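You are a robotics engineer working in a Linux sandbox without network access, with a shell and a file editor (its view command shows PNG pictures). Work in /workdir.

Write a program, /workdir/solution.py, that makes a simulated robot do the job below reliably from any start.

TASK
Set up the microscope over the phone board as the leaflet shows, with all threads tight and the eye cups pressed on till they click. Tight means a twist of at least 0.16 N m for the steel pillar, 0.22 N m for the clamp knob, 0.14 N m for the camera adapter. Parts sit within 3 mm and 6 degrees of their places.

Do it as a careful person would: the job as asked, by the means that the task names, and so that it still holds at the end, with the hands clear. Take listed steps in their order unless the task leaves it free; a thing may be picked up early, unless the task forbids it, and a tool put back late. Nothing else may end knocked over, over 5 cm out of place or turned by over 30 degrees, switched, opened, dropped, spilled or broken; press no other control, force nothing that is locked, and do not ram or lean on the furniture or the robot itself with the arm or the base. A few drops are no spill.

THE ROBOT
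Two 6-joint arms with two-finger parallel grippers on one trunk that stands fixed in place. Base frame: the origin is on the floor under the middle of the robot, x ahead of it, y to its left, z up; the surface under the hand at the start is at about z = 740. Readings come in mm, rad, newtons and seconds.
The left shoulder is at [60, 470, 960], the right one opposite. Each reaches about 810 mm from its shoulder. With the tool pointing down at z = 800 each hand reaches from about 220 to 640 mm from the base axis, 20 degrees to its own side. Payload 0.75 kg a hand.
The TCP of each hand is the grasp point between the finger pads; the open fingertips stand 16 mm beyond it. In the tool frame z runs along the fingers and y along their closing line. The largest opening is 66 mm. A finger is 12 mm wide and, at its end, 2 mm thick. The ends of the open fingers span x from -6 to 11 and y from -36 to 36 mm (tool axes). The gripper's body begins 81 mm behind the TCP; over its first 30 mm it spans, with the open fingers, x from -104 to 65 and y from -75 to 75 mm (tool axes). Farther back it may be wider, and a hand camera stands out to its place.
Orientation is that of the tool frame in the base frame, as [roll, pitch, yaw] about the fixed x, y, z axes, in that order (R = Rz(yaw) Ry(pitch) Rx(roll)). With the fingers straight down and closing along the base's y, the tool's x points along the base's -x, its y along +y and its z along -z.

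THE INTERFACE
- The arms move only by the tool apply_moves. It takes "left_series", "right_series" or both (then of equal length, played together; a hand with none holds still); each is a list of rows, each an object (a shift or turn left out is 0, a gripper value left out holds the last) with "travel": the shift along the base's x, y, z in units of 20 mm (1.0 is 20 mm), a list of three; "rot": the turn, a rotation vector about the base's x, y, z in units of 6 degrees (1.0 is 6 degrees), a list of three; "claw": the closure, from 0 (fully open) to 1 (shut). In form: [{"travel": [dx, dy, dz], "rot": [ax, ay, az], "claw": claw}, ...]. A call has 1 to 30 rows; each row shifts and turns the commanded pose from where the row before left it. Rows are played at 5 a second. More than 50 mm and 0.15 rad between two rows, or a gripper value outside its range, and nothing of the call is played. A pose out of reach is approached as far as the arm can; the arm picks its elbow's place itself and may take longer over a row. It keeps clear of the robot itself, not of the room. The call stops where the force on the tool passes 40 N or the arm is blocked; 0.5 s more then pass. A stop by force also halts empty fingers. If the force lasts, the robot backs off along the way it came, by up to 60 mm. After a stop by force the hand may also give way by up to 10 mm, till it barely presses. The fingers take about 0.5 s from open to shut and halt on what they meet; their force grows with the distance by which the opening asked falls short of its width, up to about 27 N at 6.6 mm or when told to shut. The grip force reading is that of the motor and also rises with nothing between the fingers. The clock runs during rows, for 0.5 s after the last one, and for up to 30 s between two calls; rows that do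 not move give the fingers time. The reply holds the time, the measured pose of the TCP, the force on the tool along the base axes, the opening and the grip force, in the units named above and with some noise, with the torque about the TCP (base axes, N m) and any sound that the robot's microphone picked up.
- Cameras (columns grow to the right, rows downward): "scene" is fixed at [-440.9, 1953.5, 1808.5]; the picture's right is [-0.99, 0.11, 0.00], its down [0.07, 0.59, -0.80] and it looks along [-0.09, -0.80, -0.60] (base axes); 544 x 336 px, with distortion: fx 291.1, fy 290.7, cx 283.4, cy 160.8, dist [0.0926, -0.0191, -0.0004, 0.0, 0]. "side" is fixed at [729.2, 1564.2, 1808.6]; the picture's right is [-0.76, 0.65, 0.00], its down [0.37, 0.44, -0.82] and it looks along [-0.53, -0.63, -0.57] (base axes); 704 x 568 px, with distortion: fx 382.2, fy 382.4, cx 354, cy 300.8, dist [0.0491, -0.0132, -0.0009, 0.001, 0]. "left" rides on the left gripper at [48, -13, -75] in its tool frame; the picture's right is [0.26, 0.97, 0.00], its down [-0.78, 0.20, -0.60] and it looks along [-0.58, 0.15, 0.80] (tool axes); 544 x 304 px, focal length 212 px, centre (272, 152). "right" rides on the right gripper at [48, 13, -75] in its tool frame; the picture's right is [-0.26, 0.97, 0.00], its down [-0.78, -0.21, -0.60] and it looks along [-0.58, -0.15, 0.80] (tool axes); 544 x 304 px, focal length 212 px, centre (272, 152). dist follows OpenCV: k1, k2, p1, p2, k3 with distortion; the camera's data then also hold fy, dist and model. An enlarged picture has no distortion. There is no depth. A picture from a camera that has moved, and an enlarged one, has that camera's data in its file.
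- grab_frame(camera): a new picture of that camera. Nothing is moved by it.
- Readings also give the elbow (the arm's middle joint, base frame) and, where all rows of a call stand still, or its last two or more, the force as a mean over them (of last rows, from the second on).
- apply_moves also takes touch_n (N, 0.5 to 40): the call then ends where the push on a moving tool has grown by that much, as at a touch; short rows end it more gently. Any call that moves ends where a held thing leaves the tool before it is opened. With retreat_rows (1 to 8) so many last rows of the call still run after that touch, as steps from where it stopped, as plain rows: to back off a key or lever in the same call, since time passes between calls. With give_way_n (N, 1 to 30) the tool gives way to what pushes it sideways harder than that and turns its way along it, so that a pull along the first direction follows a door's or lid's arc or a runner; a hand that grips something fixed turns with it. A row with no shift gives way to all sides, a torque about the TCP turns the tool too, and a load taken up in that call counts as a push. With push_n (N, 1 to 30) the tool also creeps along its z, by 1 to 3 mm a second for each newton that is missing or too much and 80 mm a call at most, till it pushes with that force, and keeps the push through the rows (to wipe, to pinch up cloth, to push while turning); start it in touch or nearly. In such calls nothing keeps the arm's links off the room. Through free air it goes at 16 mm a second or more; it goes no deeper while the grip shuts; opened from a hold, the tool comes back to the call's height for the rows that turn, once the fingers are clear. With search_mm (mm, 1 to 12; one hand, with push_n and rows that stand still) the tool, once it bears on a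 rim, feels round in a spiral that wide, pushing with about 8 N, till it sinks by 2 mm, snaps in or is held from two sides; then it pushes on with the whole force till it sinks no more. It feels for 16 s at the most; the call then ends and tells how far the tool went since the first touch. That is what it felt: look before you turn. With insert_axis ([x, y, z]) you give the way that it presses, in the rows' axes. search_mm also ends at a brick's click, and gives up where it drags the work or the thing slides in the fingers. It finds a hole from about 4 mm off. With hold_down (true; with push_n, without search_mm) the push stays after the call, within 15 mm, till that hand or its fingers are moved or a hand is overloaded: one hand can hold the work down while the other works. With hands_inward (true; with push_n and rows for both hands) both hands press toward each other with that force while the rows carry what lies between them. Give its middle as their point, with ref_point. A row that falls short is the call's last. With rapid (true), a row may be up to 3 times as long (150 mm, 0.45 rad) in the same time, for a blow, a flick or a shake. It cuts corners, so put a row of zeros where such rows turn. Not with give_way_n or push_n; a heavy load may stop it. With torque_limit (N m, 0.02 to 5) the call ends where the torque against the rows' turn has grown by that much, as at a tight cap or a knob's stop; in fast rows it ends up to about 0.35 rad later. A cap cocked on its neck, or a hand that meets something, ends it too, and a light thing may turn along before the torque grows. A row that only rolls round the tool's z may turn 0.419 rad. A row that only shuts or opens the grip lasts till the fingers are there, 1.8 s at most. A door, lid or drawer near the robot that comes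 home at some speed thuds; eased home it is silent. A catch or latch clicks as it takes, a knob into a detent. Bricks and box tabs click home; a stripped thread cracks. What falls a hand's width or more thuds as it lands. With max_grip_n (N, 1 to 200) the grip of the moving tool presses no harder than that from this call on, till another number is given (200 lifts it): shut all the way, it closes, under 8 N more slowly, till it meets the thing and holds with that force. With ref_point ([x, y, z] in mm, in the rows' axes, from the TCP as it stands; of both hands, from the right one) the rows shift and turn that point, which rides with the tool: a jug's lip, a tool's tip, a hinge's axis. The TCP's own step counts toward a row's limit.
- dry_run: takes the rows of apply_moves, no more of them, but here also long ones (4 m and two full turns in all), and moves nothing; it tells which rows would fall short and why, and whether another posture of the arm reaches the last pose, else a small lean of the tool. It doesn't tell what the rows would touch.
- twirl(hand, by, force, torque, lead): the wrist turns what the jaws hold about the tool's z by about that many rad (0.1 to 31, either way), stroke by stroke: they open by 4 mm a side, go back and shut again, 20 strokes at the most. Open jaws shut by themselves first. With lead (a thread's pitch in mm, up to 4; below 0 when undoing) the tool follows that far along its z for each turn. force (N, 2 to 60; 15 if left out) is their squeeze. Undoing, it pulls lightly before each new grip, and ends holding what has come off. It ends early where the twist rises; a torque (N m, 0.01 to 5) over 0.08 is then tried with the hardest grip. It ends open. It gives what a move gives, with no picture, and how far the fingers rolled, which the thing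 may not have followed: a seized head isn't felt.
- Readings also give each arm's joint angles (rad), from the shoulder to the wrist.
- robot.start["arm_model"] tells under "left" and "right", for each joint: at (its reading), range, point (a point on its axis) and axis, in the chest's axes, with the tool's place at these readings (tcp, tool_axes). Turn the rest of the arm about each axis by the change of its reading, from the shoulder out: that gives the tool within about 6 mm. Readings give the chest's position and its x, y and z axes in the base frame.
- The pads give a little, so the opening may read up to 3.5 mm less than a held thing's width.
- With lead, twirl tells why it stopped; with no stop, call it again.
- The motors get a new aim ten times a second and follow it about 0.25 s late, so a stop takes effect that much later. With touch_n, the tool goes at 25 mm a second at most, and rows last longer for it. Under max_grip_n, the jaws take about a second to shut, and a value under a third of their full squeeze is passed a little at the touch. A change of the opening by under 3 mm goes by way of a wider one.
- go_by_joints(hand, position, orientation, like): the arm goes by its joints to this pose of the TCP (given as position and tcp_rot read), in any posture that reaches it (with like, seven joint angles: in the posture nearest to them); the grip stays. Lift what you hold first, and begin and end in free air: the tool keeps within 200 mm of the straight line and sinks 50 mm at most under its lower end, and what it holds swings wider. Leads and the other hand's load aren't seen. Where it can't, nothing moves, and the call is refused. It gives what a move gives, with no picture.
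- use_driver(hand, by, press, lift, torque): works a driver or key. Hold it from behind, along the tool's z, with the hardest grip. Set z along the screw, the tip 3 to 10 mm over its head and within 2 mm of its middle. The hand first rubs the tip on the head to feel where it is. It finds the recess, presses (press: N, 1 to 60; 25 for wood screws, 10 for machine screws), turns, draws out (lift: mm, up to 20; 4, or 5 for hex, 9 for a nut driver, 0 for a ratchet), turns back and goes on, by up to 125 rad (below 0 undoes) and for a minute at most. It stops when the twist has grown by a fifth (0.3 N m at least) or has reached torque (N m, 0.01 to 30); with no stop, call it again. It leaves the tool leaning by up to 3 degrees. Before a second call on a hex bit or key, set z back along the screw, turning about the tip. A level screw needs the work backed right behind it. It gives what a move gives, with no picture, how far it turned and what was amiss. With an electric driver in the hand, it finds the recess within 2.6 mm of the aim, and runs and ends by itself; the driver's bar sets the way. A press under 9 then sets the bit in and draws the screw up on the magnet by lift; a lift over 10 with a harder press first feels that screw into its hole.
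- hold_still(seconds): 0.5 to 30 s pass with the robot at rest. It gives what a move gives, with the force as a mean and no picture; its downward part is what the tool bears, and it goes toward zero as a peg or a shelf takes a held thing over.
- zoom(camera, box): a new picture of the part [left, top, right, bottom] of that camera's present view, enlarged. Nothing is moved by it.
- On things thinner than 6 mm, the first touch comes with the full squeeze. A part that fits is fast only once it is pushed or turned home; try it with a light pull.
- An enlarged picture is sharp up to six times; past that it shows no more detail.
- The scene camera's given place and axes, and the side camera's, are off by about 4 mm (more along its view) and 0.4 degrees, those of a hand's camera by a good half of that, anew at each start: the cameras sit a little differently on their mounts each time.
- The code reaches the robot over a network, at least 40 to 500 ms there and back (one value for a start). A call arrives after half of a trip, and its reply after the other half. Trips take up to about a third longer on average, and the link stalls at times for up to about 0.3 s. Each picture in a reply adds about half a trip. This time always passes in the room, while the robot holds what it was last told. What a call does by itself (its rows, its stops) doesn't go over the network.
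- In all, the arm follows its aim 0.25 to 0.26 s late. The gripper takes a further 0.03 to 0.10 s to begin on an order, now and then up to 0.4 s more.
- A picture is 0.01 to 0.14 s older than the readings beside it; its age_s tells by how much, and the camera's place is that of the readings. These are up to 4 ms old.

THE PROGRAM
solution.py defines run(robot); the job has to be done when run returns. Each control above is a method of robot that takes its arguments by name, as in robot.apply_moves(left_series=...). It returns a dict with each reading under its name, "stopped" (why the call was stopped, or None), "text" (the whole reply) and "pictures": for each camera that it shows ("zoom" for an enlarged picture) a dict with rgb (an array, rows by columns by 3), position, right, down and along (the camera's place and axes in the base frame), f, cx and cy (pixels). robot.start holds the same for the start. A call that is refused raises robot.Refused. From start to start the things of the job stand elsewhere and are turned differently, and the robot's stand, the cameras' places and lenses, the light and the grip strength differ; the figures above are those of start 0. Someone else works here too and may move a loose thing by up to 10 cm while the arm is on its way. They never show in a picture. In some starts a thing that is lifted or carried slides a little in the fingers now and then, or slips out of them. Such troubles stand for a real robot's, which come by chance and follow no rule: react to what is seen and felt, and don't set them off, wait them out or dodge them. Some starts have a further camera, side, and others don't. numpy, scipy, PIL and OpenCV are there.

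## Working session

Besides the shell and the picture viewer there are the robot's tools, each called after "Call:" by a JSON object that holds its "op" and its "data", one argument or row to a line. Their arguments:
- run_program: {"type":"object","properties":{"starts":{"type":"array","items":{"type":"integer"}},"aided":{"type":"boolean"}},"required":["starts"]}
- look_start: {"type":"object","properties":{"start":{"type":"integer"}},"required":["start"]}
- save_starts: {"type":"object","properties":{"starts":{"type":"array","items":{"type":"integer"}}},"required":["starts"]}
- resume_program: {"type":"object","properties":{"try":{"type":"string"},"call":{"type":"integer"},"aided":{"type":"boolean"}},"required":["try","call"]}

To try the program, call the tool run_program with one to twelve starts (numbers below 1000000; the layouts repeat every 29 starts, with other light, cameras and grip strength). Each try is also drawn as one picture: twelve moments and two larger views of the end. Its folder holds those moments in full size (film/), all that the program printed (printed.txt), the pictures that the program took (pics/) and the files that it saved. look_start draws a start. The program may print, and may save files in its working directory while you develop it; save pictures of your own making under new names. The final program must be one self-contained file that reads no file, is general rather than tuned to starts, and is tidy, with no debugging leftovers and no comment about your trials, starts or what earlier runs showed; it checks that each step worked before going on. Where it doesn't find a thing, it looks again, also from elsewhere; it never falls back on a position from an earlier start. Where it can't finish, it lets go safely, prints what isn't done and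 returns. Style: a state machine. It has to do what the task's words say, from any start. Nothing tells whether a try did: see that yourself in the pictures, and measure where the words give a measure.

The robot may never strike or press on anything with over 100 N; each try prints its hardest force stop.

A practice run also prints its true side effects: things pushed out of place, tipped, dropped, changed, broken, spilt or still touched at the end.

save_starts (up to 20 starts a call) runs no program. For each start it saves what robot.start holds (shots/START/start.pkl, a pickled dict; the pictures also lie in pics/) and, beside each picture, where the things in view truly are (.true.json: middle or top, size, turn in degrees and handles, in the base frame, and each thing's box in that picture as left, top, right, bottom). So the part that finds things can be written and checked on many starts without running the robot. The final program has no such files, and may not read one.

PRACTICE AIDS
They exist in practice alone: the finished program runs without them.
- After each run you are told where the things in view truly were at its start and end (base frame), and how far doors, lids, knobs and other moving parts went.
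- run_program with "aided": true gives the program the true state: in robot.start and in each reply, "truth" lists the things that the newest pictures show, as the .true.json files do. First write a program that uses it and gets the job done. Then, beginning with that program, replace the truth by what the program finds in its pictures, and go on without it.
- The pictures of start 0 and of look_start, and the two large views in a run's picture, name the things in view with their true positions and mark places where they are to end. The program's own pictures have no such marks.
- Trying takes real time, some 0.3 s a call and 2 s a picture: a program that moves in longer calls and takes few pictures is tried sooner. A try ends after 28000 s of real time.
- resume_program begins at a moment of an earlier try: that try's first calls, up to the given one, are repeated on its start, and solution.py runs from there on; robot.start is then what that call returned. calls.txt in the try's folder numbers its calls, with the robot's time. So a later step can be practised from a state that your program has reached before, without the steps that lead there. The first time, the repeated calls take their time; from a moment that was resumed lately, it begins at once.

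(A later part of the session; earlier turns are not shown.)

```bash
cd /workdir && cat src/60_survey.py src/70_plan.py
```

```text
# --------------------------------------------------------------------------
# Finding things on the table
# --------------------------------------------------------------------------

def resting(name, lies, turns):
    """The ways a thing may stand, with its middle over the origin."""
    poses = [turn_z(a * DEG) @ T for T in lies for a in turns]
    return np.array([shift(*-apply(T, SHAPES[name].middle)[:2], 0) @ T for T in poses])


HALF, FULL = range(0, 180, 12), range(0, 360, 12)
LYING = [shift(0, 0, 5.2) @ turn_x(side * 87 * DEG) for side in (1, -1)]
RESTS = {name: resting(name, *ways) for name, ways in {
    **{name: ([EYE], [0]) for name in SHAPES},
    "stage mat": ([EYE], HALF), "board rest": ([EYE], HALF), "lamp holder": ([EYE], HALF),
    "phone board": ([shift(0, 0, 12)], FULL), "spot lamp": (LYING, FULL),
    "focus arm": ([EYE], FULL), "microscope head": ([EYE], FULL), "leaflet": ([EYE], range(-21, 22, 3)),
}.items()}
LOPSIDED = ("phone board", "spot lamp", "focus arm", "microscope head")
ROUND = [name for name, poses in RESTS.items() if len(poses) == 1 and name != "base"]


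def table_grid(step, low=(190, -730), high=(880, 520)):
    x, y = np.meshgrid(np.arange(low[0], high[0], step), np.arange(low[1], high[1], step), indexing="ij")
    return np.stack([x, y, np.full(x.shape, TABLE)], -1)


def looseness(thing, across, spin):
    """An unknown for a thing that rests on the table, turning about its middle."""
    lean = 5.0 if thing.name == "spot lamp" else 0.6
    spin = 0.01 if thing.name in ROUND else spin
    return Unknown(pose(p=thing.middle), spread(across, 0.7 + lean / 2, lean, spin), [thing])


class Search:
    """Explains the colours in some pictures by things that stand on the table."""

    STEP = 6

    def __init__(self, pictures, known):
        self.pictures, self.known, self.refuted = pictures, [], []
        self.cells = table_grid(self.STEP)
        views, bare = self.votes([picture.odds for picture in pictures])
        self.seen, self.bare = views > 0, bare > 0
        plain = cv2.erode(self.bare.astype(np.uint8), np.ones((5, 5))) > 0
        self.low = self.cells[plain].min(0)[:2] - 2.5 * self.STEP if plain.any() else np.zeros(2)
        self.busy = cv2.dilate((bare < 0.55 * views).astype(np.uint8), np.ones((5, 5))) > 0
        self.odds = []
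        for picture in pictures:
            rays, eye = picture.rays(2), picture.T[:3, 3]
            ground = eye + rays * ((TABLE - eye[2]) / np.minimum(rays[..., 2:], -1e-3))
            self.odds.append(picture.odds * np.pad((ground[..., :2] > self.low).all(-1) & (ground[..., 0] < 1100), 1))
        for thing in known:
            self.explain(thing)

    def votes(self, odds):
        """For each cell, how many pictures show it, and how many show it as bare table."""
        views, bare = np.zeros((2,) + self.cells.shape[:2])
        for picture, planes in zip(self.pictures, odds):
            local = apply(inv(picture.T), self.cells)
            pixels = picture.project(local)
            table = picture.sample(planes[-1], pixels / 2 + 0.75)[..., 0]
            seen = picture.inside(pixels) & (local[..., 2] > 20) & (table != 0)
            views, bare = views + seen, bare + seen * (table > 0)
        return views, bare

    def strange(self):
        """The cells that are neither bare nor explained."""
        views, bare = self.votes(self.odds)
        return cv2.morphologyEx(((views > 0) & (bare == 0)).astype(np.uint8), cv2.MORPH_OPEN, np.ones((3, 3)))

    def blocks(self):
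        """The wall beside the table, and low blocks over whatever else lies on it."""
        found = [block((-200, self.low[1] - 200, 0), (1200, self.low[1] + 3, 1600))]
        for x, y, wide, high, area in cv2.connectedComponentsWithStats(self.strange())[2][1:]:
            if area * self.STEP ** 2 > 2500 and area > 0.4 * wide * high:
                found.append(block(self.cells[y, x], self.cells[y + high - 1, x + wide - 1] + 45 * UP))
        return found

    def explain(self, thing):
        """Takes the thing's pixels out of the evidence for others."""
        self.known.append(thing)
        self.bare |= self.seen & (thing.shape.distance(apply(inv(thing.T), self.cells + 6 * UP)) < 8)
        for picture, odds in zip(self.pictures, self.odds):
            eye = apply(inv(thing.T), picture.T[:3, 3])
            rays = picture.rays(2) @ thing.T[:3, :3]
            covered = thing.shape.hides(eye, eye + 1500 * rays.reshape(-1, 3), 1.5).reshape(rays.shape[:2])
            odds[:, 1:-1, 1:-1] *= ~covered

    def score(self, name, poses):
        total, middles = np.zeros(len(poses)), poses[:, :3, :3] @ SHAPES[name].middle + poses[:, :3, 3]
        for picture, odds in zip(self.pictures, self.odds):
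            local = apply(inv(picture.T), middles)
            border = -picture.f * SHAPES[name].size / np.maximum(local[:, 2:], 20)
            near = np.flatnonzero((local[:, 2] > 20) & picture.inside(picture.project(local), border))
            for part in np.array_split(near, len(near) // 2000 + 1):
                total[part] += picture.likeness(SHAPES[name], poses[part], odds)
        return total

    def openness(self, radius):
        """For each cell, the share of bare table in a ring round it."""
        steps = np.arange(-15, 16) * self.STEP
        ring = (abs(np.hypot(steps, steps[:, None]) - radius - 10) < 8).astype(np.float32)
        bare, seen = (cv2.filter2D(cells.astype(np.float32), -1, ring) for cells in (self.bare, self.seen))
        return np.clip(bare / (seen + 1), 0, 1)

    def candidates(self, name, where, count):
        """The best places for one kind of thing."""
        usable = np.zeros(self.busy.shape, bool)
        every = int(SHAPES[name].size / 90 + 1.4)
        usable[::every, ::every] = True
        for place in [place for kind, place in self.refuted if kind == name]:
            usable &= np.linalg.norm(self.cells[..., :2] - place, axis=-1) > 20
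        usable &= self.cells[..., 0] > 600 if name == "leaflet" else self.seen if name in ROUND else self.busy
        usable &= where(self.cells)
        alone = self.openness(min(SHAPES[name].size, 70))[usable] ** (3 * (name != "leaflet"))
        places, alone = self.cells[usable][alone > 0.02], alone[alone > 0.02]
        poses = np.repeat(RESTS[name][None], len(places), 0)
        poses[..., :3, 3] += places[:, None]
        scores = self.score(name, poses.reshape(-1, 4, 4)).reshape(poses.shape[:2]) * alone[:, None]
        found = []
        for _ in range(count):
            if not scores.size or scores.max() <= 0:
                break
            place = places[scores.max(1).argmax()]
            near = np.linalg.norm(places - place, axis=1) < max(25, 0.6 * SHAPES[name].size)
            for _ in range(1 + (name in LOPSIDED)):
                i, j = np.unravel_index((scores * near[:, None]).argmax(), scores.shape)
                found.append((name, self.polish(name, poses[i, j]), place[:2]))
                scores[np.ix_(near, RESTS[name][:, :3, 1:3].reshape(-1, 6) @ poses[i, j, :3, 1:3].ravel() > 1.5)] = 0
            scores[near] = 0
        return found

    def polish(self, name, T):
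        rng, middle = np.random.default_rng(0), pose(p=apply(T, SHAPES[name].middle))
        for size in (1.0, 0.4):
            steps = rng.normal(size=(60, 6)) * size * (3.5, 3.5, 0, 0, 0, 0 if name in ROUND else 0.08)
            poses = np.concatenate([[T], middle @ nudges(steps) @ inv(middle) @ T])
            T = poses[self.score(name, poses).argmax()]
        return T

    def confirm(self, name, T):
        """Fits the edges; returns the thing and the share of its edges that are there."""
        thing = Thing(name, T)
        evidence = np.array([p.likeness(thing.shape, T[None], odds)[0] for p, odds in zip(self.pictures, self.odds)])
        pictures = [self.pictures[k] for k in np.argsort(-evidence)[:2] if evidence[k] > 0.1 * evidence.max()]
        unknowns = [looseness(thing, max(3.0, thing.shape.size / 25), 5.0)]
        unknowns += [Unknown(p.T, spread(0.7, 0.7, 0.15, 0.15), [p]) for p in pictures[1:]]
        fit = Fit(pictures, [thing], unknowns, self.known)
        fit.run(2)
        note("confirm", name, thing.T[:3, 3], fit.share(thing), fit=fit)  # DEV
        for unknown in unknowns[1:]:
            unknown.place(unknown.start)
        return thing, fit.share(thing)

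    def find(self, names, where=lambda cells: True):
        """Those of the named things that the pictures show; the big ones are sought first."""
        missing, found = list(names), []
        for size in (150, 60, 0, 0, 0):
            kinds = [name for name in dict.fromkeys(missing) if SHAPES[name].size > size]
            options = [o for name in kinds for o in self.candidates(name, where, 2 + missing.count(name))]
            checked = {}
            while options:
                weights = [self.score(name, T[None])[0] * checked.get(id(T), (None, 0.9))[1] ** 2
                           for name, T, _ in options]
                name, T, place = options[int(np.argmax(weights))]
                if max(weights) < 40:
                    break
                if id(T) not in checked:
                    checked[id(T)] = self.confirm(name, T)
                    continue
                thing, share = checked[id(T)]
                if share > 0.52 and not any(self.overlap(thing, other) for other in self.known):
                    note("found", name, thing.T[:3, 3], max(weights), share)  # DEV
                    found += [thing] + [Thing("board rest", thing.T @ shift(0, 0, -12))] * (name == "phone board")
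                    for each in found[-1 - (name == "phone board"):]:
                        self.explain(each)
                    missing.remove(name)
                options = [o for o in options if o[0] in missing and o[1] is not T]
                self.refuted.append((name, place))
        return found

    @staticmethod
    def overlap(thing, other):
        inner = apply(inv(other.T) @ thing.T, thing.shape.patches[:, :3] - thing.shape.patches[:, 3:6])
        return (other.shape.distance(inner) < 0).mean() > 0.15


# --------------------------------------------------------------------------
# Planning: how to hold each part, and by which stops it gets to its place
# --------------------------------------------------------------------------

class Hold:
    """A way to hold a part: the tool's pose in the part's frame, and the width between the pads."""

    def __init__(self, point, bite, width, azimuth, tilt):
        pad = (3.6 + 3 * np.sign(tilt) * (bite < 3), 0, TIP - bite)
        self.T = shift(*point) @ turn_z(azimuth * DEG) @ turn_y((180 - tilt) * DEG) @ shift(*-np.array(pad))
        self.pad, self.width, self.tilt = shift(*pad), width, tilt
        self.opening = min(OPEN, width + 18)
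        self.cost = (tilt / (25 if bite < 3 else 70)) ** 2 + 0.6 * (tilt < 0)


def holds(name, *ways):
    """Those of the given ways at which the hand fits round the part."""
    every = [Hold(point, bite, width, azimuth, tilt) for point, bite, width, azimuths, tilts in ways
             for azimuth in azimuths for tilt in tilts]

    def fits(hold):
        finger = FINGER_BALLS + (0, hold.width / 2 + 0.6, 0, 0)
        balls = np.vstack([finger, finger * (1, -1, 1, 1), PALM_BALLS, (48, 0, -80, 28)])
        return (SHAPES[name].distance(apply(hold.T, balls[:, :3])) > balls[:, 3]).all()
    return [hold for hold in every if fits(hold)]


TILTS, STEEP = (-40, -25, -12, 0, 12, 22, 32, 42), (-35, -20, 0, 15, 25, 35, 45, 55)
HOLDS = {name: holds(name, *ways) for name, ways in {
    "stage mat": [((0, 0, 3), 1.5, 56, [90], TILTS)],
    "phone board": [((0, 0, 1.4), 1.2, 26, [90, 270], TILTS)],
    "spot lamp": [((0, 0, 35), 4, 13.8, range(0, 360, 30), (-90, -70, -55, -45, -35, 35, 45, 55, 70, 90))],
    "steel pillar": [((0, 0, 70), 10, 28, [0], (35, 45, 55)), ((0, 0, 125), 9, 19.9, [0], STEEP)],
    "red collar": [((0, 0, 12), 7, 36, [0], STEEP)],
    "focus arm": [((0, 0, 24), 9, 36, [-30, -15, 0, 15, 30, 150, 165, 180, 195, 210], TILTS)],
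    "brass washer": [((0, 0, 2.2), 1.3, 32, [0], TILTS)],
    "clamp knob": [((0, 0, 15.5), 5, 39.6, [0], STEEP)],
    "microscope head": [((14, 0, 80), 10, 55.2, [0, 180], TILTS), ((PORT_X, 0, 103.5), 4, 25.8, range(0, 360, 30), TILTS)],
    "camera adapter": [((0, 0, 19), 8, 30, [0], STEEP)],
    "blue camera": [((0, 0, 34), 8, 38, [0], STEEP)],
    "eyepiece": [((0, 0, 33), 7, 30, [0], STEEP)],
    "eye cup": [((0, 0, 12), 3.5, 36, [0], TILTS)],
}.items()}
SPIN = 15 * DEG
BACK = 45.0


def symmetries(name):
    turns = np.arange(24) * SPIN if name in ROUND else [0, np.pi] if name == "stage mat" else [0]
    return np.array([turn_z(a) for a in turns])


class Place:
    """Where a part may rest: on the table, or on a host from which it comes free `rise` mm higher."""

    def __init__(self, seat, host=None, rise=0.0, twist=0.0, click=False):
        self.seat, self.host, self.rise, self.twist, self.click = seat, host, rise, twist, click

    @property
    def T(self):
        return self.host.T @ self.seat if self.host else self.seat

    def lifted(self, height):
        """The change of pose that draws a part off this place."""
        return pose(p=height * (self.T[:3, 2] if self.host else UP))


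class Leg:
    """One carry. `pick` and `put` are the turns about its own axis at which the part is met."""

    def __init__(self, thing, arm, hold, source, pick, target, put):
        self.thing, self.arm, self.hold = thing, arm, hold
        self.source, self.pick, self.target, self.put = source, pick, target, put


class Planner:
    STOP = 5.0

    def __init__(self, rig, scene):
        self.arms, self.scene, self.failures = rig.arms, scene, []

    def awkwardness(self, arm, thing, tools, opening):
        """A cost for each row of tool poses; infinite where one is out of reach or in the way of something."""
        q = arm.solve(tools)
        free = leeway(q).min(1)
        cost = np.where((free > 0.06) & (abs(np.diff(q, axis=1)).max((1, 2)) < 1.3), 4 * np.exp(-abs(free) / 0.13), np.inf)
        good = np.isfinite(cost)
        if good.any():
            gaps = self.scene.gaps(*arm.balls(q[good].reshape(-1, 6), opening), self.scene.obstacles(thing))
            gaps = gaps.reshape(len(gaps), good.sum(), -1).min(2)
            cost[good] += np.where(gaps > [[-2.0]] + [[-0.3]] * (len(gaps) - 1), 3 * np.exp(-np.maximum(gaps, 0) / 6), np.inf).sum(0)
        for failed, T in self.failures:
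            cost += 6 * (failed is arm) * (abs(tools[:, 0] - T) * (1, 1, 1, 0.015) < 0.3).all((1, 2))
        return cost

    def costs(self, thing, place):
        """The cost of meeting the part at a place, for each arm, hold and symmetry."""
        options, turns = HOLDS[thing.name], symmetries(thing.name)
        tools = place.T @ turns @ np.array([hold.T for hold in options])[:, None]
        tools = np.stack([tools @ shift(0, 0, -BACK), tools, place.lifted(place.rise + 25) @ tools], 2)
        costs = np.zeros((len(self.arms),) + tools.shape[:2])
        for opening in {hold.opening for hold in options}:
            same = np.array([hold.opening == opening for hold in options])
            for k, arm in enumerate(self.arms):
                cost = self.awkwardness(arm, thing, tools[same].reshape(-1, 3, 4, 4), opening)
                costs[k, same] = cost.reshape(-1, len(turns))
        return costs

    @staticmethod
    def sweeps(costs):
        """For each spin, how many steps the hand can turn clockwise from it."""
        free, steps = np.ones(costs.shape, bool), np.zeros(costs.shape, int)
        for k in range(1, 13):
            free &= np.roll(costs, k, -1) < 5
            steps += free
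        return steps

    def stops(self, thing, bare):
        """Places where the part may be put down on its way."""
        radius = np.linalg.norm(thing.shape.patches[:, :3] - thing.shape.middle, axis=1).max()
        radius = radius if thing.name not in ROUND else thing.shape.high[0]
        others = self.scene.obstacles(thing)
        balls = bare[:, None] + np.arange(15, thing.shape.high[2] + 30, 30)[:, None] * UP
        room = self.scene.gaps(balls, radius, others)[1:].min(0, initial=Scene.FAR)
        reach = np.max([np.linalg.norm(bare - arm.shoulder, axis=1) for arm in self.arms[:1]], axis=0)
        merit = np.minimum(room, 45) - 0.2 * abs(reach - 560) - 0.5 * np.maximum(290 - bare[:, 0], 0)
        merit[room < 14] = -np.inf
        lying = pose(thing.T[:3, :3]) if thing.name == "spot lamp" and not thing.host else EYE
        side = int(lying[2, 1] < 0)
        rest = LYING[side] if thing.name == "spot lamp" else EYE
        turns = [0] if thing.name in ROUND else range(0, 180 if thing.name == "stage mat" else 360, 30)
        places = []
        while len(places) < 12 * len(turns) and merit.max(initial=-np.inf) > -np.inf:
            spot = bare[merit.argmax()]
            merit[np.linalg.norm(bare - spot, axis=1) < 55] = -np.inf
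            places += [Place(pose(p=spot) @ T) for T in resting(thing.name, [rest], turns)]
        if thing.name == "spot lamp":
            base = self.scene.named("base")[0]
            for y in (SOCKET_Y, -SOCKET_Y):
                seat = shift(STAGE_X, y, PLATE)
                if not any(t.host is base and t is not thing and norm(t.seat[:3, 3] - seat[:3, 3]) < 5
                           for t in self.scene.things):
                    places += [Place(seat @ turn_z(a * np.pi / 2), base, 16) for a in range(4)]
        return places

    def plan(self, thing, source, target, bare):
        """The first leg of the cheapest way from the source to the target."""
        own = np.array([hold.cost for hold in HOLDS[thing.name]]) + np.array([[0.0], [0.3]])
        at_source, at_target = self.costs(thing, source), self.costs(thing, target)
        at_target[1] += 2
        if target.twist:
            steps = self.sweeps(at_target)
            at_target += np.where(steps < 3, np.inf, 0.4 * (12 - steps))
        places, costs = [target], [at_target]
        if (at_source.min(2) + at_target.min(2) + own).min() > (at_target.min(2) + own).min() + self.STOP + 2:
            places += self.stops(thing, bare)
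            costs += [self.costs(thing, place) + 2.0 * bool(place.host) for place in places[1:]]
        least = np.array([cost.min(2) for cost in costs]).reshape(len(places), -1)
        hops = np.array([(row + least + own.ravel()).min(1) for row in least]) + self.STOP
        onward = np.r_[0, np.full(len(places) - 1, np.inf)]
        for _ in range(3):
            onward = np.minimum(onward, (hops + onward).min(1))
        totals = (at_source.min(2) + own).ravel() + least + onward[:, None]
        if not np.isfinite(totals.min()):
            raise Trouble(f"no way was found to bring the {thing.name} to its place")
        stop, way = np.unravel_index(totals.argmin(), totals.shape)
        k, h = np.unravel_index(way, own.shape)
        turns = symmetries(thing.name)
        note("plan", thing.name, self.arms[k].name, "tilt", HOLDS[thing.name][h].tilt, "hold", h, "total", totals.min(), "pick", at_source[k, h].min(), "put", costs[stop][k, h].min(), "stop", stop, places[stop].T[:3, 3])  # DEV
        return Leg(thing, self.arms[k], HOLDS[thing.name][h], source, turns[at_source[k, h].argmin()],
                   places[stop], turns[costs[stop][k, h].argmin()])
```

```bash
cd /workdir && cat src/80_skills.py src/90_job.py
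```

```text
# --------------------------------------------------------------------------
# Skills: looking, taking, fitting, screwing
# --------------------------------------------------------------------------

class Lost(Trouble):
    """A thing is not where it was thought to be."""


class Grip:
    """A part between the fingers, at the pose T in the tool frame."""

    def __init__(self, thing, hold, T):
        self.thing, self.hold, self.T = thing, hold, T

    @property
    def weight(self):
        return WEIGHTS.get(self.thing.name, 0.3)

    def balls(self):
        patches = self.thing.shape.patches[::3]
        return np.c_[apply(self.T, patches[:, :3] - 2 * patches[:, 3:6]), np.full(len(patches), 3.0)]


class Eyes:
    """Measures poses with a hand's camera. They come out in that arm's own reckoning,
    so what is left of its calibration errors cancels."""

    def __init__(self, scene):
        self.scene = scene

    def on_table(self, arm, thing):
        picture = arm.snap(thing.corners(14))
        seen = Thing(thing.name, thing.T)
        fit = Fit([picture], [seen], [looseness(seen, 3.5, 5.0)], [t for t in self.scene.things if t is not thing])
        fit.run()
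        note("table", thing.name, fit.share(seen), offset(thing.T, seen.T) * np.r_[1, 1, 1, 57, 57, 57], fit=fit)  # DEV
        if fit.share(seen) < 0.5:
            raise Lost(f"the {thing.name} is not where it was")
        thing.T = seen.T
        return thing.T

    def in_hand(self, arm, picture, slack=1.0):
        grip = arm.held
        seen = Body(grip.thing.shape, picture.tool @ grip.T)
        cov = np.diag((slack * np.array([1.5, 0.4, 1.5, 1.0 * DEG, 3 * DEG, 1.2 * DEG])) ** 2)
        others = [t for t in self.scene.things if t is not grip.thing]
        fit = Fit([picture], [seen], [Unknown(picture.tool @ grip.hold.pad, cov, [seen])], others)
        fit.run()
        T = inv(picture.tool) @ seen.T
        if grip.thing.name in ROUND:
            T = T @ turn_z(-offset(grip.T, T)[5])
        note("hand", grip.thing.name, fit.share(seen), offset(grip.T, T) * np.r_[1, 1, 1, 57, 57, 57], "open", arm.opening, fit=fit)  # DEV
        if fit.share(seen) > 0.45:
            grip.T = T
        return fit.share(seen) > 0.45

    def on_stand(self, arm, picture, thing, play):
        """Fits the picture to the stand and one thing on it within its play. Returns the thing's
        pose for this arm and on the stand, and the share of its edges that were seen."""
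        camera, seen = picture.T, Body(thing.shape, thing.T)
        others = [t for t in self.scene.things if t is not thing and not (arm.held and t is arm.held.thing)]
        stand = [t for t in others if t.chain()[-1].name == "base"]
        if arm.held:
            picture.blockers.append(Body(arm.held.thing.shape, inv(arm.mount()) @ arm.held.T, 0.8))
        about = pose(p=picture.tool[:3, 3])
        unknowns = [Unknown(about, spread(1.5, 1.2, 0.3, 0.3), [picture]), Unknown(thing.T, play, [seen])]
        fit = Fit([picture], stand + [seen], unknowns, others)
        fit.run()
        T = seen.T @ turn_z(-offset(thing.T, seen.T)[5] * (thing.name in ROUND))
        own = camera @ inv(picture.T) @ T
        note("stand", thing.name, fit.share(seen), "arm", offset(thing.T, own) * np.r_[1, 1, 1, 57, 57, 57], "play", offset(thing.T, T) * np.r_[1, 1, 1, 57, 57, 57], fit=fit)  # DEV
        picture.T = camera
        return own, T, fit.share(seen)


class Hands:
    def __init__(self, scene):
        self.scene, self.eyes = scene, Eyes(scene)

    @staticmethod
    def reach(arm, T, limit=0.7, speed=60.0, **options):
        """Goes straight to a tool pose and settles there."""
        def miss(tool):
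            change = offset(T, tool)
            return norm(change[:3]) + 40 * norm(change[3:])
        arm.slide(T, speed, **options)
        if miss(arm.tool()) > 9:
            raise Blocked(f"something is in the {arm.name} hand's way")
        arm.settle(miss, limit)

    @staticmethod
    def holds(arm, width):
        return width - 5 < arm.opening < width + 2.5

    def close(self, arm, width):
        arm.fingers(width + 2)
        arm.fingers(0)
        note("close", arm.opening, width, arm.grip)  # DEV
        if not self.holds(arm, width):
            raise Lost("the fingers did not close on the part")

    def locate(self, arm, thing):
        if not thing.host:
            return self.eyes.on_table(arm, thing)
        own, _, share = self.eyes.on_stand(arm, arm.snap(thing.corners(20)), thing, spread(1, 2, 1.5, 2))
        if share < 0.4:
            raise Lost(f"the {thing.name} is not where it was")
        return own

    def take(self, leg):
        arm, thing, grasp = leg.arm, leg.thing, leg.pick @ leg.hold.T
        planned = thing.T
        self.scene.go(arm, arm.solve(planned @ grasp @ shift(0, 0, -BACK)), leg.hold.opening)
        T = self.locate(arm, thing)
        self.reach(arm, T @ grasp @ shift(0, 0, -BACK / 2), 2.0)
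        self.reach(arm, T @ grasp, 0.8, 40)
        self.close(arm, leg.hold.width)
        held = inv(arm.tool()) @ T @ leg.pick
        held[1, 3] -= (held @ leg.hold.T @ leg.hold.pad)[1, 3]
        arm.held = Grip(thing, leg.hold, held)
        self.scene.mount(thing, None, None)
        arm.slide(leg.source.lifted(leg.source.rise + 25) @ arm.tool(arm.goal), 45)
        self.look_at_load(arm, arm.snap(apply(arm.tool() @ held, Body(thing.shape, EYE).corners(6))))

    def look_at_load(self, arm, picture):
        if not self.holds(arm, arm.held.hold.width):
            raise Lost(f"the {arm.held.thing.name} slipped out")
        if not self.eyes.in_hand(arm, picture) and not self.eyes.in_hand(arm, picture, 3.0):
            raise Trouble(f"the {arm.held.thing.name} is not seen in the hand")

    def hover(self, leg):
        """Brings the part over its place; returns that place in the arm's own reckoning."""
        arm, place = leg.arm, leg.target
        goal = place.T @ leg.put
        self.scene.go(arm, arm.solve(place.lifted(place.rise + 16) @ goal @ inv(arm.held.T)))
        mouth = apply(place.T, np.array(list(itertools.product((-28, 28), (-28, 28), (place.rise - 22, place.rise)))))
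        part = Body(leg.thing.shape, arm.tool() @ arm.held.T).corners(5)
        picture = arm.snap(np.vstack([mouth, part]))
        self.look_at_load(arm, picture)
        if place.host:
            play = spread(0.4, 0.3, 0.2, 1.0 * (place.host.name != "base") + 0.01)
            host, _, share = self.eyes.on_stand(arm, picture, place.host, play)
            goal = host @ place.seat @ leg.put
        return goal

    def lower(self, leg, goal):
        """Sets the part down on the table."""
        arm = leg.arm
        self.reach(arm, shift(0, 0, 4) @ goal @ inv(arm.held.T), 1.5)
        arm.slide(shift(0, 0, -2) @ goal @ inv(arm.held.T), 12)

    def enter(self, leg, goal):
        """Feels the part into the mouth of its place."""
        arm, rise = leg.arm, leg.target.rise

        def tool(x, y, height):
            return goal @ shift(x, y, height) @ inv(arm.held.T)

        def foot(T):
            return (inv(goal) @ T @ arm.held.T)[:3, 3]

        for k in range(14):
            side = 0.55 * np.sqrt(k) * np.array([np.cos(2.4 * k), np.sin(2.4 * k)])
            arm.slide(tool(*side, rise + 2), 40)
            miss = arm.settle(lambda T: norm((foot(T) - np.r_[side, rise + 2]) * (1, 1, 0.3)), 0.45)
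            before = foot(arm.tool())
            arm.slide(tool(*side, rise - 6), 12)
            note("peck", k, side, miss, before, foot(arm.tool()), arm.force, arm.opening)  # DEV
            if foot(arm.tool())[2] < max(rise - 2.5, 0.8) or leg.target.twist:
                return side
        raise Trouble(f"the {leg.thing.name} does not go in")

    def sink(self, leg, goal, side):
        arm, rise = leg.arm, leg.target.rise
        for height in np.arange(rise - 6, -5, -15.0)[1:].tolist() + [-5]:
            arm.slide(goal @ shift(*side, height) @ inv(arm.held.T), 25)
            note("sink", height, (inv(goal) @ arm.tool() @ arm.held.T)[:3, 3], arm.force, arm.opening)  # DEV

    def let_go(self, leg):
        """Eases off, opens and draws back."""
        arm, grip = leg.arm, leg.arm.held
        here = arm.tool()
        grip.thing.T, arm.held = here @ grip.T, None
        arm.follow([arm.q], opening=grip.hold.opening)
        arm.slide(here @ shift(0, 0, -BACK), 50)


# --------------------------------------------------------------------------
# The job
# --------------------------------------------------------------------------

class Step:
    """One part of the leaflet: `on` is the number of the step that brings its host, or None for the base."""

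    def __init__(self, name, on, seat, rise, twist=0.0, click=False):
        self.name, self.on, self.seat, self.rise, self.twist, self.click = name, on, seat, rise, twist, click
        self.thing, self.done = None, False


def leaflet():
    return [
        Step("stage mat", None, shift(STAGE_X, 0, PLATE), 3),
        Step("phone board", 0, shift(0, 0, 8), 1.2),
        Step("spot lamp", None, shift(STAGE_X, SOCKET_Y, PLATE) @ turn_z(-90 * DEG), 16),
        Step("spot lamp", None, shift(STAGE_X, -SOCKET_Y, PLATE) @ turn_z(90 * DEG), 16),
        Step("steel pillar", None, shift(STUD_X, 0, PLATE), 14.2, twist=0.16),
        Step("red collar", 4, shift(0, 0, 95.3), 62.7),
        Step("focus arm", 4, shift(0, 0, 120.3), 37.7),
        Step("brass washer", 4, shift(0, 0, 160.3), 12.7),
        Step("clamp knob", 4, shift(0, 0, 165.3), 7.7, twist=0.22),
        Step("microscope head", 6, shift(RING_X, 0, -26), 44),
        Step("camera adapter", 9, shift(PORT_X, 0, 110), 8.2, twist=0.14),
        Step("blue camera", 10, shift(0, 0, 15), 19),
        Step("eyepiece", 9, TUBES[0] @ shift(0, 0, -21.5), 21.5),
        Step("eyepiece", 9, TUBES[1] @ shift(0, 0, -21.5), 21.5),
        Step("eye cup", 12, shift(0, 0, 44), 6, click=True),
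        Step("eye cup", 13, shift(0, 0, 44), 6, click=True),
    ]


class Job:
    """A state machine: each state is a method that returns the name of the next one."""

    def __init__(self, robot):
        self.rig, self.scene, self.steps = Rig(robot), Scene(), leaflet()
        self.planner, self.hands = Planner(self.rig, self.scene), Hands(self.scene)
        self.state, self.base, self.calibration, self.bare = "find_base", None, None, None
        self.step = self.leg = self.goal = None

    def run(self):
        while self.state:
            self.advance()

    def advance(self):
        self.state = getattr(self, self.state)()

    def find_base(self):
        rig, scene, arm = self.rig, self.scene, self.rig.right
        scene.blocks = [block((185, -900, 700), (900, 900, 915)), block((680, -900, 700), (1000, 900, 1030)),
                        block((-200, -900, 700), (1000, -610, 1600))]
        for each in rig.arms:
            each.jump(each.q)
        for spot in ((480, -110), (440, -250), (440, 20), (560, -110)):
            scene.go(arm, self.nearest_view(arm, scene.viewpoints(arm, np.r_[spot, TABLE], 310, 370, OPEN)), OPEN)
            picture = arm.snap()
            start = picture.T
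            for _, T, _ in Search([picture], []).candidates("base", lambda cells: cells[..., 0] < 700, 4):
                self.base, picture.T = Thing("base", T), start
                self.calibration = Calibration(rig, self.base)
                if self.calibration.learn(arm, picture):
                    return "calibrate"
        raise Trouble("the base was not found")

    @staticmethod
    def nearest_view(arm, postures):
        if not len(postures):
            raise Trouble(f"the {arm.name} arm has nowhere to look from")
        return min(postures, key=lambda q: norm((q - arm.goal) * LEVERS) + 1500 * arm.camera(q)[2, 2])

    def calibrate(self):
        scene, calibration = self.scene, self.calibration
        for arm in self.rig.arms:
            for _ in range(14):
                postures = scene.viewpoints(arm, self.base.middle, 240, 380, OPEN, 55 * DEG)
                scene.go(arm, calibration.most_telling(arm, postures), OPEN)
                calibration.learn(arm, arm.snap(self.base.corners(10 if calibration.count(arm) > 2 else 45)))
                if calibration.count(arm, fingers=True) < 2:
                    calibration.learn_fingers(arm, arm.snap(box=[136, 40, 408, 192]))
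                if calibration.count(arm) >= 7:
                    break
            else:
                raise Trouble(f"the {arm.name} arm could not be calibrated")
            note(arm.name, arm.errors[:6] / DEG, arm.errors[6:12], arm.errors[12:] / DEG, self.base.T[:2, 3], heading(self.base.T) / DEG)  # DEV
        return "survey"

    def scan(self, cells):
        """Pictures that between them show these cells of the table."""
        pictures, left = [], np.ones(len(cells), bool)
        for arm in sorted(self.rig.arms, key=lambda each: each.parked):
            other = [each for each in self.rig.arms if each is not arm][0]
            own = np.linalg.norm(cells - arm.shoulder, axis=1) < np.linalg.norm(cells - other.shoulder, axis=1) + 60
            fingers = finger_bodies(inv(arm.mount()), 0)
            lens = Picture({"rgb": np.zeros((152, 544, 3)), "f": self.rig.lens, "cx": 272, "cy": 152}, EYE, fingers)
            for _ in range(8):
                wanted = cells[left & own]
                if not len(wanted):
                    break
                targets = wanted[self.scene.random.choice(len(wanted), 4)]
                postures = np.vstack([self.scene.viewpoints(arm, t, 280, 400, 0, 45 * DEG, 22 * DEG)[:40] for t in targets])
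                shown = [self.shown(lens, arm.camera(q), cells) for q in postures]
                gains = [(s & left).sum() - norm((q - arm.goal) * LEVERS) / 150 for s, q in zip(shown, postures)]
                if not shown or not (shown[np.argmax(gains)] & left & own).any():
                    break
                self.scene.go(arm, postures[np.argmax(gains)], 0)
                pictures += [arm.snap(box=[u, 0, u + 272, 152]) for u in (0, 272)]
                left &= ~shown[np.argmax(gains)]
                note("scan", arm.name, left.sum(), (left & own).sum())  # DEV
                if (left & own).sum() < 0.02 * len(cells):
                    break
        return pictures

    @staticmethod
    def shown(lens, camera, cells):
        good = np.ones(len(cells), bool)
        for points in (cells, cells + 40 * UP):
            local = apply(inv(camera), points)
            pixels = lens.project(local)
            good &= (local[:, 2] > 50) & lens.inside(pixels, 8) & (lens.sample(lens.clear * 1.0, pixels[:, None] / 2)[:, 0, 0] > 0.9)
        return good & (np.linalg.norm(local, axis=1) < 520) & (unit(camera[:3, 3] - cells)[:, 2] > 0.6)

    def survey(self):
        cells = table_grid(35, (215, -660), (740, 450)).reshape(-1, 3)
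        names = [step.name for step in self.steps] + ["leaflet", "lamp holder"]
        pictures = self.scan(cells)
        search = Search(pictures, [self.base])
        self.scene.things = [self.base] + search.find(names)
        self.scene.blocks = search.blocks()
        self.bare = search.cells[cv2.erode(search.bare.astype(np.uint8), np.ones((13, 13))) > 0][::3]
        note("blocks", [(b.shape.low, b.shape.high) for b in self.scene.blocks])  # DEV
        save_survey(pictures)  # DEV
        return "plan"

    def place_of(self, step):
        host = self.base if step.on is None else self.steps[step.on].thing
        return Place(step.seat, host, step.rise, step.twist, step.click)

    def plan(self):
        self.step = step = next((step for step in self.steps if not step.done), None)
        if not step:
            return "finish"
        if not step.thing:
            step.thing = next(t for t in self.scene.named(step.name) if not any(t is s.thing for s in self.steps))
        thing = step.thing
        source = Place(thing.seat, thing.host, step.rise) if thing.host else Place(thing.T)
        self.leg = self.planner.plan(thing, source, self.place_of(step), self.bare)
        return "take"

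    def take(self):
        self.hands.take(self.leg)
        return "hover"

    def hover(self):
        self.goal = self.hands.hover(self.leg)
        return "put"

    def put(self):
        leg = self.leg
        if not leg.target.host:
            self.hands.lower(leg, self.goal)
            return "release"
        side = self.hands.enter(leg, self.goal)
        if leg.target.twist:
            return "screw"
        self.hands.sink(leg, self.goal, side)
        return "release"

    def release(self):
        leg, step = self.leg, self.step
        self.hands.let_go(leg)
        if not leg.target.host:
            self.hands.eyes.on_table(leg.arm, leg.thing)
            return "plan"
        self.scene.mount(leg.thing, leg.target.host, leg.target.seat)
        _, T, share = self.hands.eyes.on_stand(leg.arm, leg.arm.snap(leg.thing.corners(25)), leg.thing, spread(1.5, 3, 2, 3))
        miss = offset(leg.thing.T, T)
        note("TRUTH", [(t["name"], t["centre"], t["yaw"], t["tilt"], t["foot_top_z"]) for t in Dev.robot.truth if t["name"] == step.name])  # DEV
        if step.name not in ROUND:
            self.scene.mount(leg.thing, leg.target.host, leg.target.seat @ nudge(miss * (1, 1, 0, 0, 0, 1)))
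        step.done = leg.target.seat is step.seat
        return "plan"

    def finish(self):
        for arm in self.rig.arms:
            self.scene.park(arm)
```

```bash
cd /workdir && cat tools/harness.py tools/xlib.py tools/body_r.py tools/body_x1.py tools/new.sh tools/res.sh build.py tools/calls.py; ls runs
```

```text
# ---------------------------------------------------------------- development harness
import pickle, time, zlib, base64, io, traceback, hashlib
np.set_printoptions(precision=2, suppress=True, linewidth=200)
class Dev:
    robot = None; count = 0; t0 = time.process_time(); shots = 0; quiet = False; dir = ''
def overlay(fit, text=''):
    ims = []
    for pic in fit.pictures[:4]:
        im = (255 * (pic.rgb[..., ::-1] / 255.) ** 0.7).astype(np.uint8)
        for b in fit.bodies:
            x, px, n, w, _ = pic.outline(b, fit.solids)
            if len(x) == 0: continue
            pl, cl = pic.crossings(px, n, 3); hit = (cl * np.exp(-0.5 * (pl / 1.2) ** 2)).max(1)
            for p, h in zip(px, hit):
                cv2.circle(im, tuple(np.round(p * 16).astype(int).tolist()), 12, (0, 255, 0) if h > 0.35 else (0, 0, 255), -1, cv2.LINE_AA, 4)
        ims.append(im[::-1, ::-1].copy())
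    im = np.vstack(ims); cv2.putText(im, text[:70], (3, 14), 0, 0.45, (0, 255, 255), 1)
    return im
def fmt(a):
    if isinstance(a, (float, np.floating)): return '%.2f' % a
    return str(a).replace('\n', ' ')
def note(*args, fit=None):
    text = ' '.join(fmt(a) for a in args)
    tag = ''
    if fit is not None and not Dev.quiet:
        Dev.shots += 1; tag = 'f%03d ' % Dev.shots
        cv2.imwrite(Dev.dir + 'f%03d.jpg' % Dev.shots, overlay(fit, tag + text), [cv2.IMWRITE_JPEG_QUALITY, 88])
    with open(Dev.dir + 'notes.txt', 'a') as f:
        f.write('[%d %.0fs cpu%.0f] %s%s\n' % (Dev.count, Dev.robot.time if Dev.robot else 0, time.process_time() - Dev.t0, tag, text))
class Logged:
    def __init__(self, robot):
        self._r, self.Refused, self.start, self.time, self.truth = robot, robot.Refused, robot.start, 0, []
        Dev.robot = self; self._log('start', {}, robot.start)
    def _log(self, name, kw, r):
        if isinstance(r, dict):
            self.time = r.get('time_s', self.time); self.truth = r.get('truth', self.truth)
            r = dict(r); r['pictures'] = {k: {**p, 'rgb': hashlib.md5(np.ascontiguousarray(p['rgb'])).hexdigest()} for k, p in r.get('pictures', {}).items()}
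        with open(Dev.dir + 'calls.pkl', 'ab') as f: pickle.dump((name, kw, r), f)
    def __getattr__(self, name):
        def call(**kw):
            Dev.count += 1
            try: r = getattr(self._r, name)(**kw)
            except self.Refused as e:
                self._log(name, kw, str(e)); note('REFUSED', name, str(e)[:200]); raise
            self._log(name, kw, r)
            known = ('time_s', 'position', 'tcp_rot', 'force', 'moment', 'grip_width', 'joint angles', 'elbow', 'chest axes', 'joints allow')
            odd = [l for l in r['text'].split('\n') if not any(k in l.split(':')[0] for k in known)]
            if name not in ('zoom', 'grab_frame') and (odd or r['stopped']): note('REPLY', name, r['stopped'], ' | '.join(odd)[:400])
            return r
        return call
class Packer(pickle.Pickler):
    def persistent_id(self, o):
        if isinstance(o, Logged): return 'robot'
        if isinstance(o, Shape):
            for k, s in SHAPES.items():
                if s is o: return 'shape:' + k
        if isinstance(o, Picture): return 'none'
        if isinstance(o, type) and globals().get(o.__name__) is o and o.__module__ == Dev.__module__: return 'class:' + o.__name__
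class Unpacker(pickle.Unpickler):
    def persistent_load(self, k):
        if k == 'robot': return Dev.robot
        if k == 'none': return None
        return SHAPES[k[6:]] if k.startswith('shape:') else globals()[k[6:]]
def save_survey(pictures):
    pickle.dump([dict(rgb=cv2.imencode('.png',p.rgb)[1],T=p.T,f=p.f,centre=p.centre,tint=p.tint,blockers=[b.T for b in p.blockers]) for p in pictures],open('survey.pkl','wb'))
def checkpoint(state, tag):
    with open(Dev.dir + 'state_%04d_%s.pkl' % (Dev.count, tag.replace(' ', '_')), 'wb') as f: Packer(f).dump((Dev.count, state))
def restore(data=None):
    Dev.count, state = Unpacker(io.BytesIO(data or zlib.decompress(base64.b64decode(STATE)))).load()
    return state
def run(robot):
    try: main(Logged(robot))
    except Exception: note(traceback.format_exc()); print(traceback.format_exc()[-150:])
def resumed(robot):
    job=restore()
    for a in job.rig.arms:
        if a.name+'_position' in robot.start: a.read(robot.start)
    return job
def side_look(job,point,tag,dist=130,el=12,arm=None,r=25):
    arm=job.rig.left; sc=job.scene
    if getattr(job,'watching',None)!=tag:
        Q=np.vstack([sc.viewpoints(arm,point,dist,dist+120,OPEN,88*DEG,0*DEG,15) for _ in range(6)])
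        o=job.rig.right; mid,rad=o.balls(o.q[None],o.opening); 
        def ok(q):
            m,r=arm.balls(q[None],OPEN); return (np.linalg.norm(m[0][:,None]-mid[0],axis=2)-r[:,None]-rad).min()>50
        Q=[q for q in Q if ok(q)]
        q=min(Q,key=lambda q:abs(arm.camera(q)[2,2]+np.sin(el*DEG))*500+norm(arm.camera(q)[:3,3]-point))
        arm.parked=False; arm.travel(sc.route(arm,q,OPEN),opening=OPEN); job.watching=tag
    return arm.snap(point+np.array(list(itertools.product((-r,r),repeat=3))))
D6=np.r_[1,1,1,57.3,57.3,57.3]
def truth(name): return [(t['centre'],t['yaw'],t['tilt'],t['foot_top_z']) for t in Dev.robot.truth if t['name']==name]
STOP_AT = %STOP%
def main(robot):
    job=restore() if 'STATE' in globals() else Job(robot)
    for a in job.rig.arms:
        if a.name+'_position' in robot.start and 'STATE' in globals(): a.read(robot.start)
    while job.state:
        checkpoint(job, job.state)
        note("STATE", job.state, job.step and job.step.name)
        if STOP_AT(job): break
        job.advance()
def main(robot):
    job=resumed(robot)
    leg=job.leg; arm=leg.arm; goal=job.goal; P=leg.target.T[:3,3]+10*UP; w='w'; arm.trim*=0
    def st(tag,look=True):
        fit=None
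        if look: fit=Fit([arm.snap(box=[136,40,408,192])],[],[])
        ax=goal[:3,2]; 
        note(tag,offset(goal,arm.tool()@arm.held.T)*D6,'lag',(arm.goal-arm.q)*1000,arm.force,arm.moment,arm.opening,truth(leg.thing.name) if look else '')
    def at(a,z): return goal@shift(0,0,z)@turn_z(a*DEG)@inv(arm.held.T)
    for z in (30,45,30,45,30): arm.slide(at(0,z),30); st('free',False)
    job.hands.reach(arm,at(0,18),0.7,30); st('over')
    for z in (10,6,2,-2): arm.slide(at(0,z),12); st('down')
    for stroke in range(8):
        for a in (-30,-60,-90,-120):
            z=offset(goal,arm.tool()@arm.held.T)[2]
            arm.slide(at(a,z-0.3),90,push=-2*UP); st('turn',a in(-60,-120))
        z=offset(goal,arm.tool()@arm.held.T)[2]; g=arm.held; T0=at(0,z); path=arm.solve(np.array([at(a,z) for a in range(-120,1,5)]))
        arm.held=None; arm.fingers(34); arm.follow(arm.timed(path,190)); arm.settle(lambda T:norm(offset(T,T0)[:3]),1.0); job.hands.close(arm,20); arm.held=g; st('regrip')
    checkpoint(job,'x')
#!/bin/bash
# new.sh 'lambda job: ...' [body]
python3 - "${1:-lambda j: False}" "${2:-/workdir/tools/body_r.py}" <<'PY'
import sys
open('/tmp/body.py','w').write(open(sys.argv[2]).read().replace('%STOP%',sys.argv[1]))
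PY
cd /workdir; python3 build.py dev /tmp/body.py
#!/bin/bash
# res.sh RUN CALL 'lambda job: ...' [body]
f=$(ls -t /workdir/runs/$1/state_$(printf %04d $2)_*.pkl | head -1)
python3 - "$3" "${4:-/workdir/tools/body_r.py}" <<'PY'
import sys
open('/tmp/body.py','w').write(open(sys.argv[2]).read().replace('%STOP%',sys.argv[1]))
PY
cd /workdir; echo $f; python3 build.py dev /tmp/body.py $f
"""build.py final | build.py dev BODY.py [state.pkl]"""
import sys,glob,re,base64,zlib
src=''.join(open(f).read() for f in sorted(glob.glob('/workdir/src/*.py')))
if sys.argv[1]=='final':
    out=''.join(l for l in src.splitlines(True) if not l.rstrip().endswith('# DEV'))
else:
    out=src+'\n\n'+open('/workdir/tools/harness.py').read()
    if len(sys.argv)>3: out+='\nSTATE=%r\n'%base64.b64encode(zlib.compress(open(sys.argv[3],'rb').read())).decode()
    out+='\n'+open('/workdir/tools/xlib.py').read()+open(sys.argv[2]).read()
compile(out,'solution.py','exec'); open('/workdir/solution.py','w').write(out); print(len(out.splitlines()),'lines')
"""calls.py RUN first last [arm]: readings of the logged calls"""
import sys; sys.path.insert(0,'/workdir/tools')
from data import *
def calls(run):
    out=[]
    with open(f'/workdir/runs/{run}/calls.pkl','rb') as f:
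        while True:
            try: out.append(pickle.load(f))
            except EOFError: return out
if __name__=='__main__':
    C=calls(sys.argv[1]); import re
    first=int(re.match(r'\[(\d+)',open(f'/workdir/runs/{sys.argv[1]}/notes.txt').readline()).group(1))
    arm=sys.argv[4]
    for k,(n,kw,r) in enumerate(C):
        k+=first
        if int(sys.argv[2])<=k<=int(sys.argv[3]):
            if isinstance(r,str): print(k,n,r[:100]); continue
            if arm+'_position' in r:
                print(k,n[:5],len(kw.get(arm+'_series',[])),'%.1f'%r['time_s'],np.array(r[arm+'_position']),(np.array(r[arm+'_joint angles'])[[0,1,3,4,5,6]]*1000).astype(int),np.array(r[arm+'_wrist_force']),np.array(r[arm+'_moment']),r[arm+'_grip_width'],r[arm+'_grip_force'],r['stopped'] or '')
            else: print(k,n,[(p.get('age_s'),np.array(p['position'])) for p in r['pictures'].values()])
002_start1
003_start0
004_start0
005_start0
006_start0
007_start0
008_start0
009_start3
010_start17
011_start15
011_start17
012_start15
012_start17
013_start0
013_start17
014_start0
014_start13
014_start18
015_start0
015_start13
015_start18
016_start0
017_start0
018_start0
019_start0
019_start13
020_start13
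021_start13
022_start13
```

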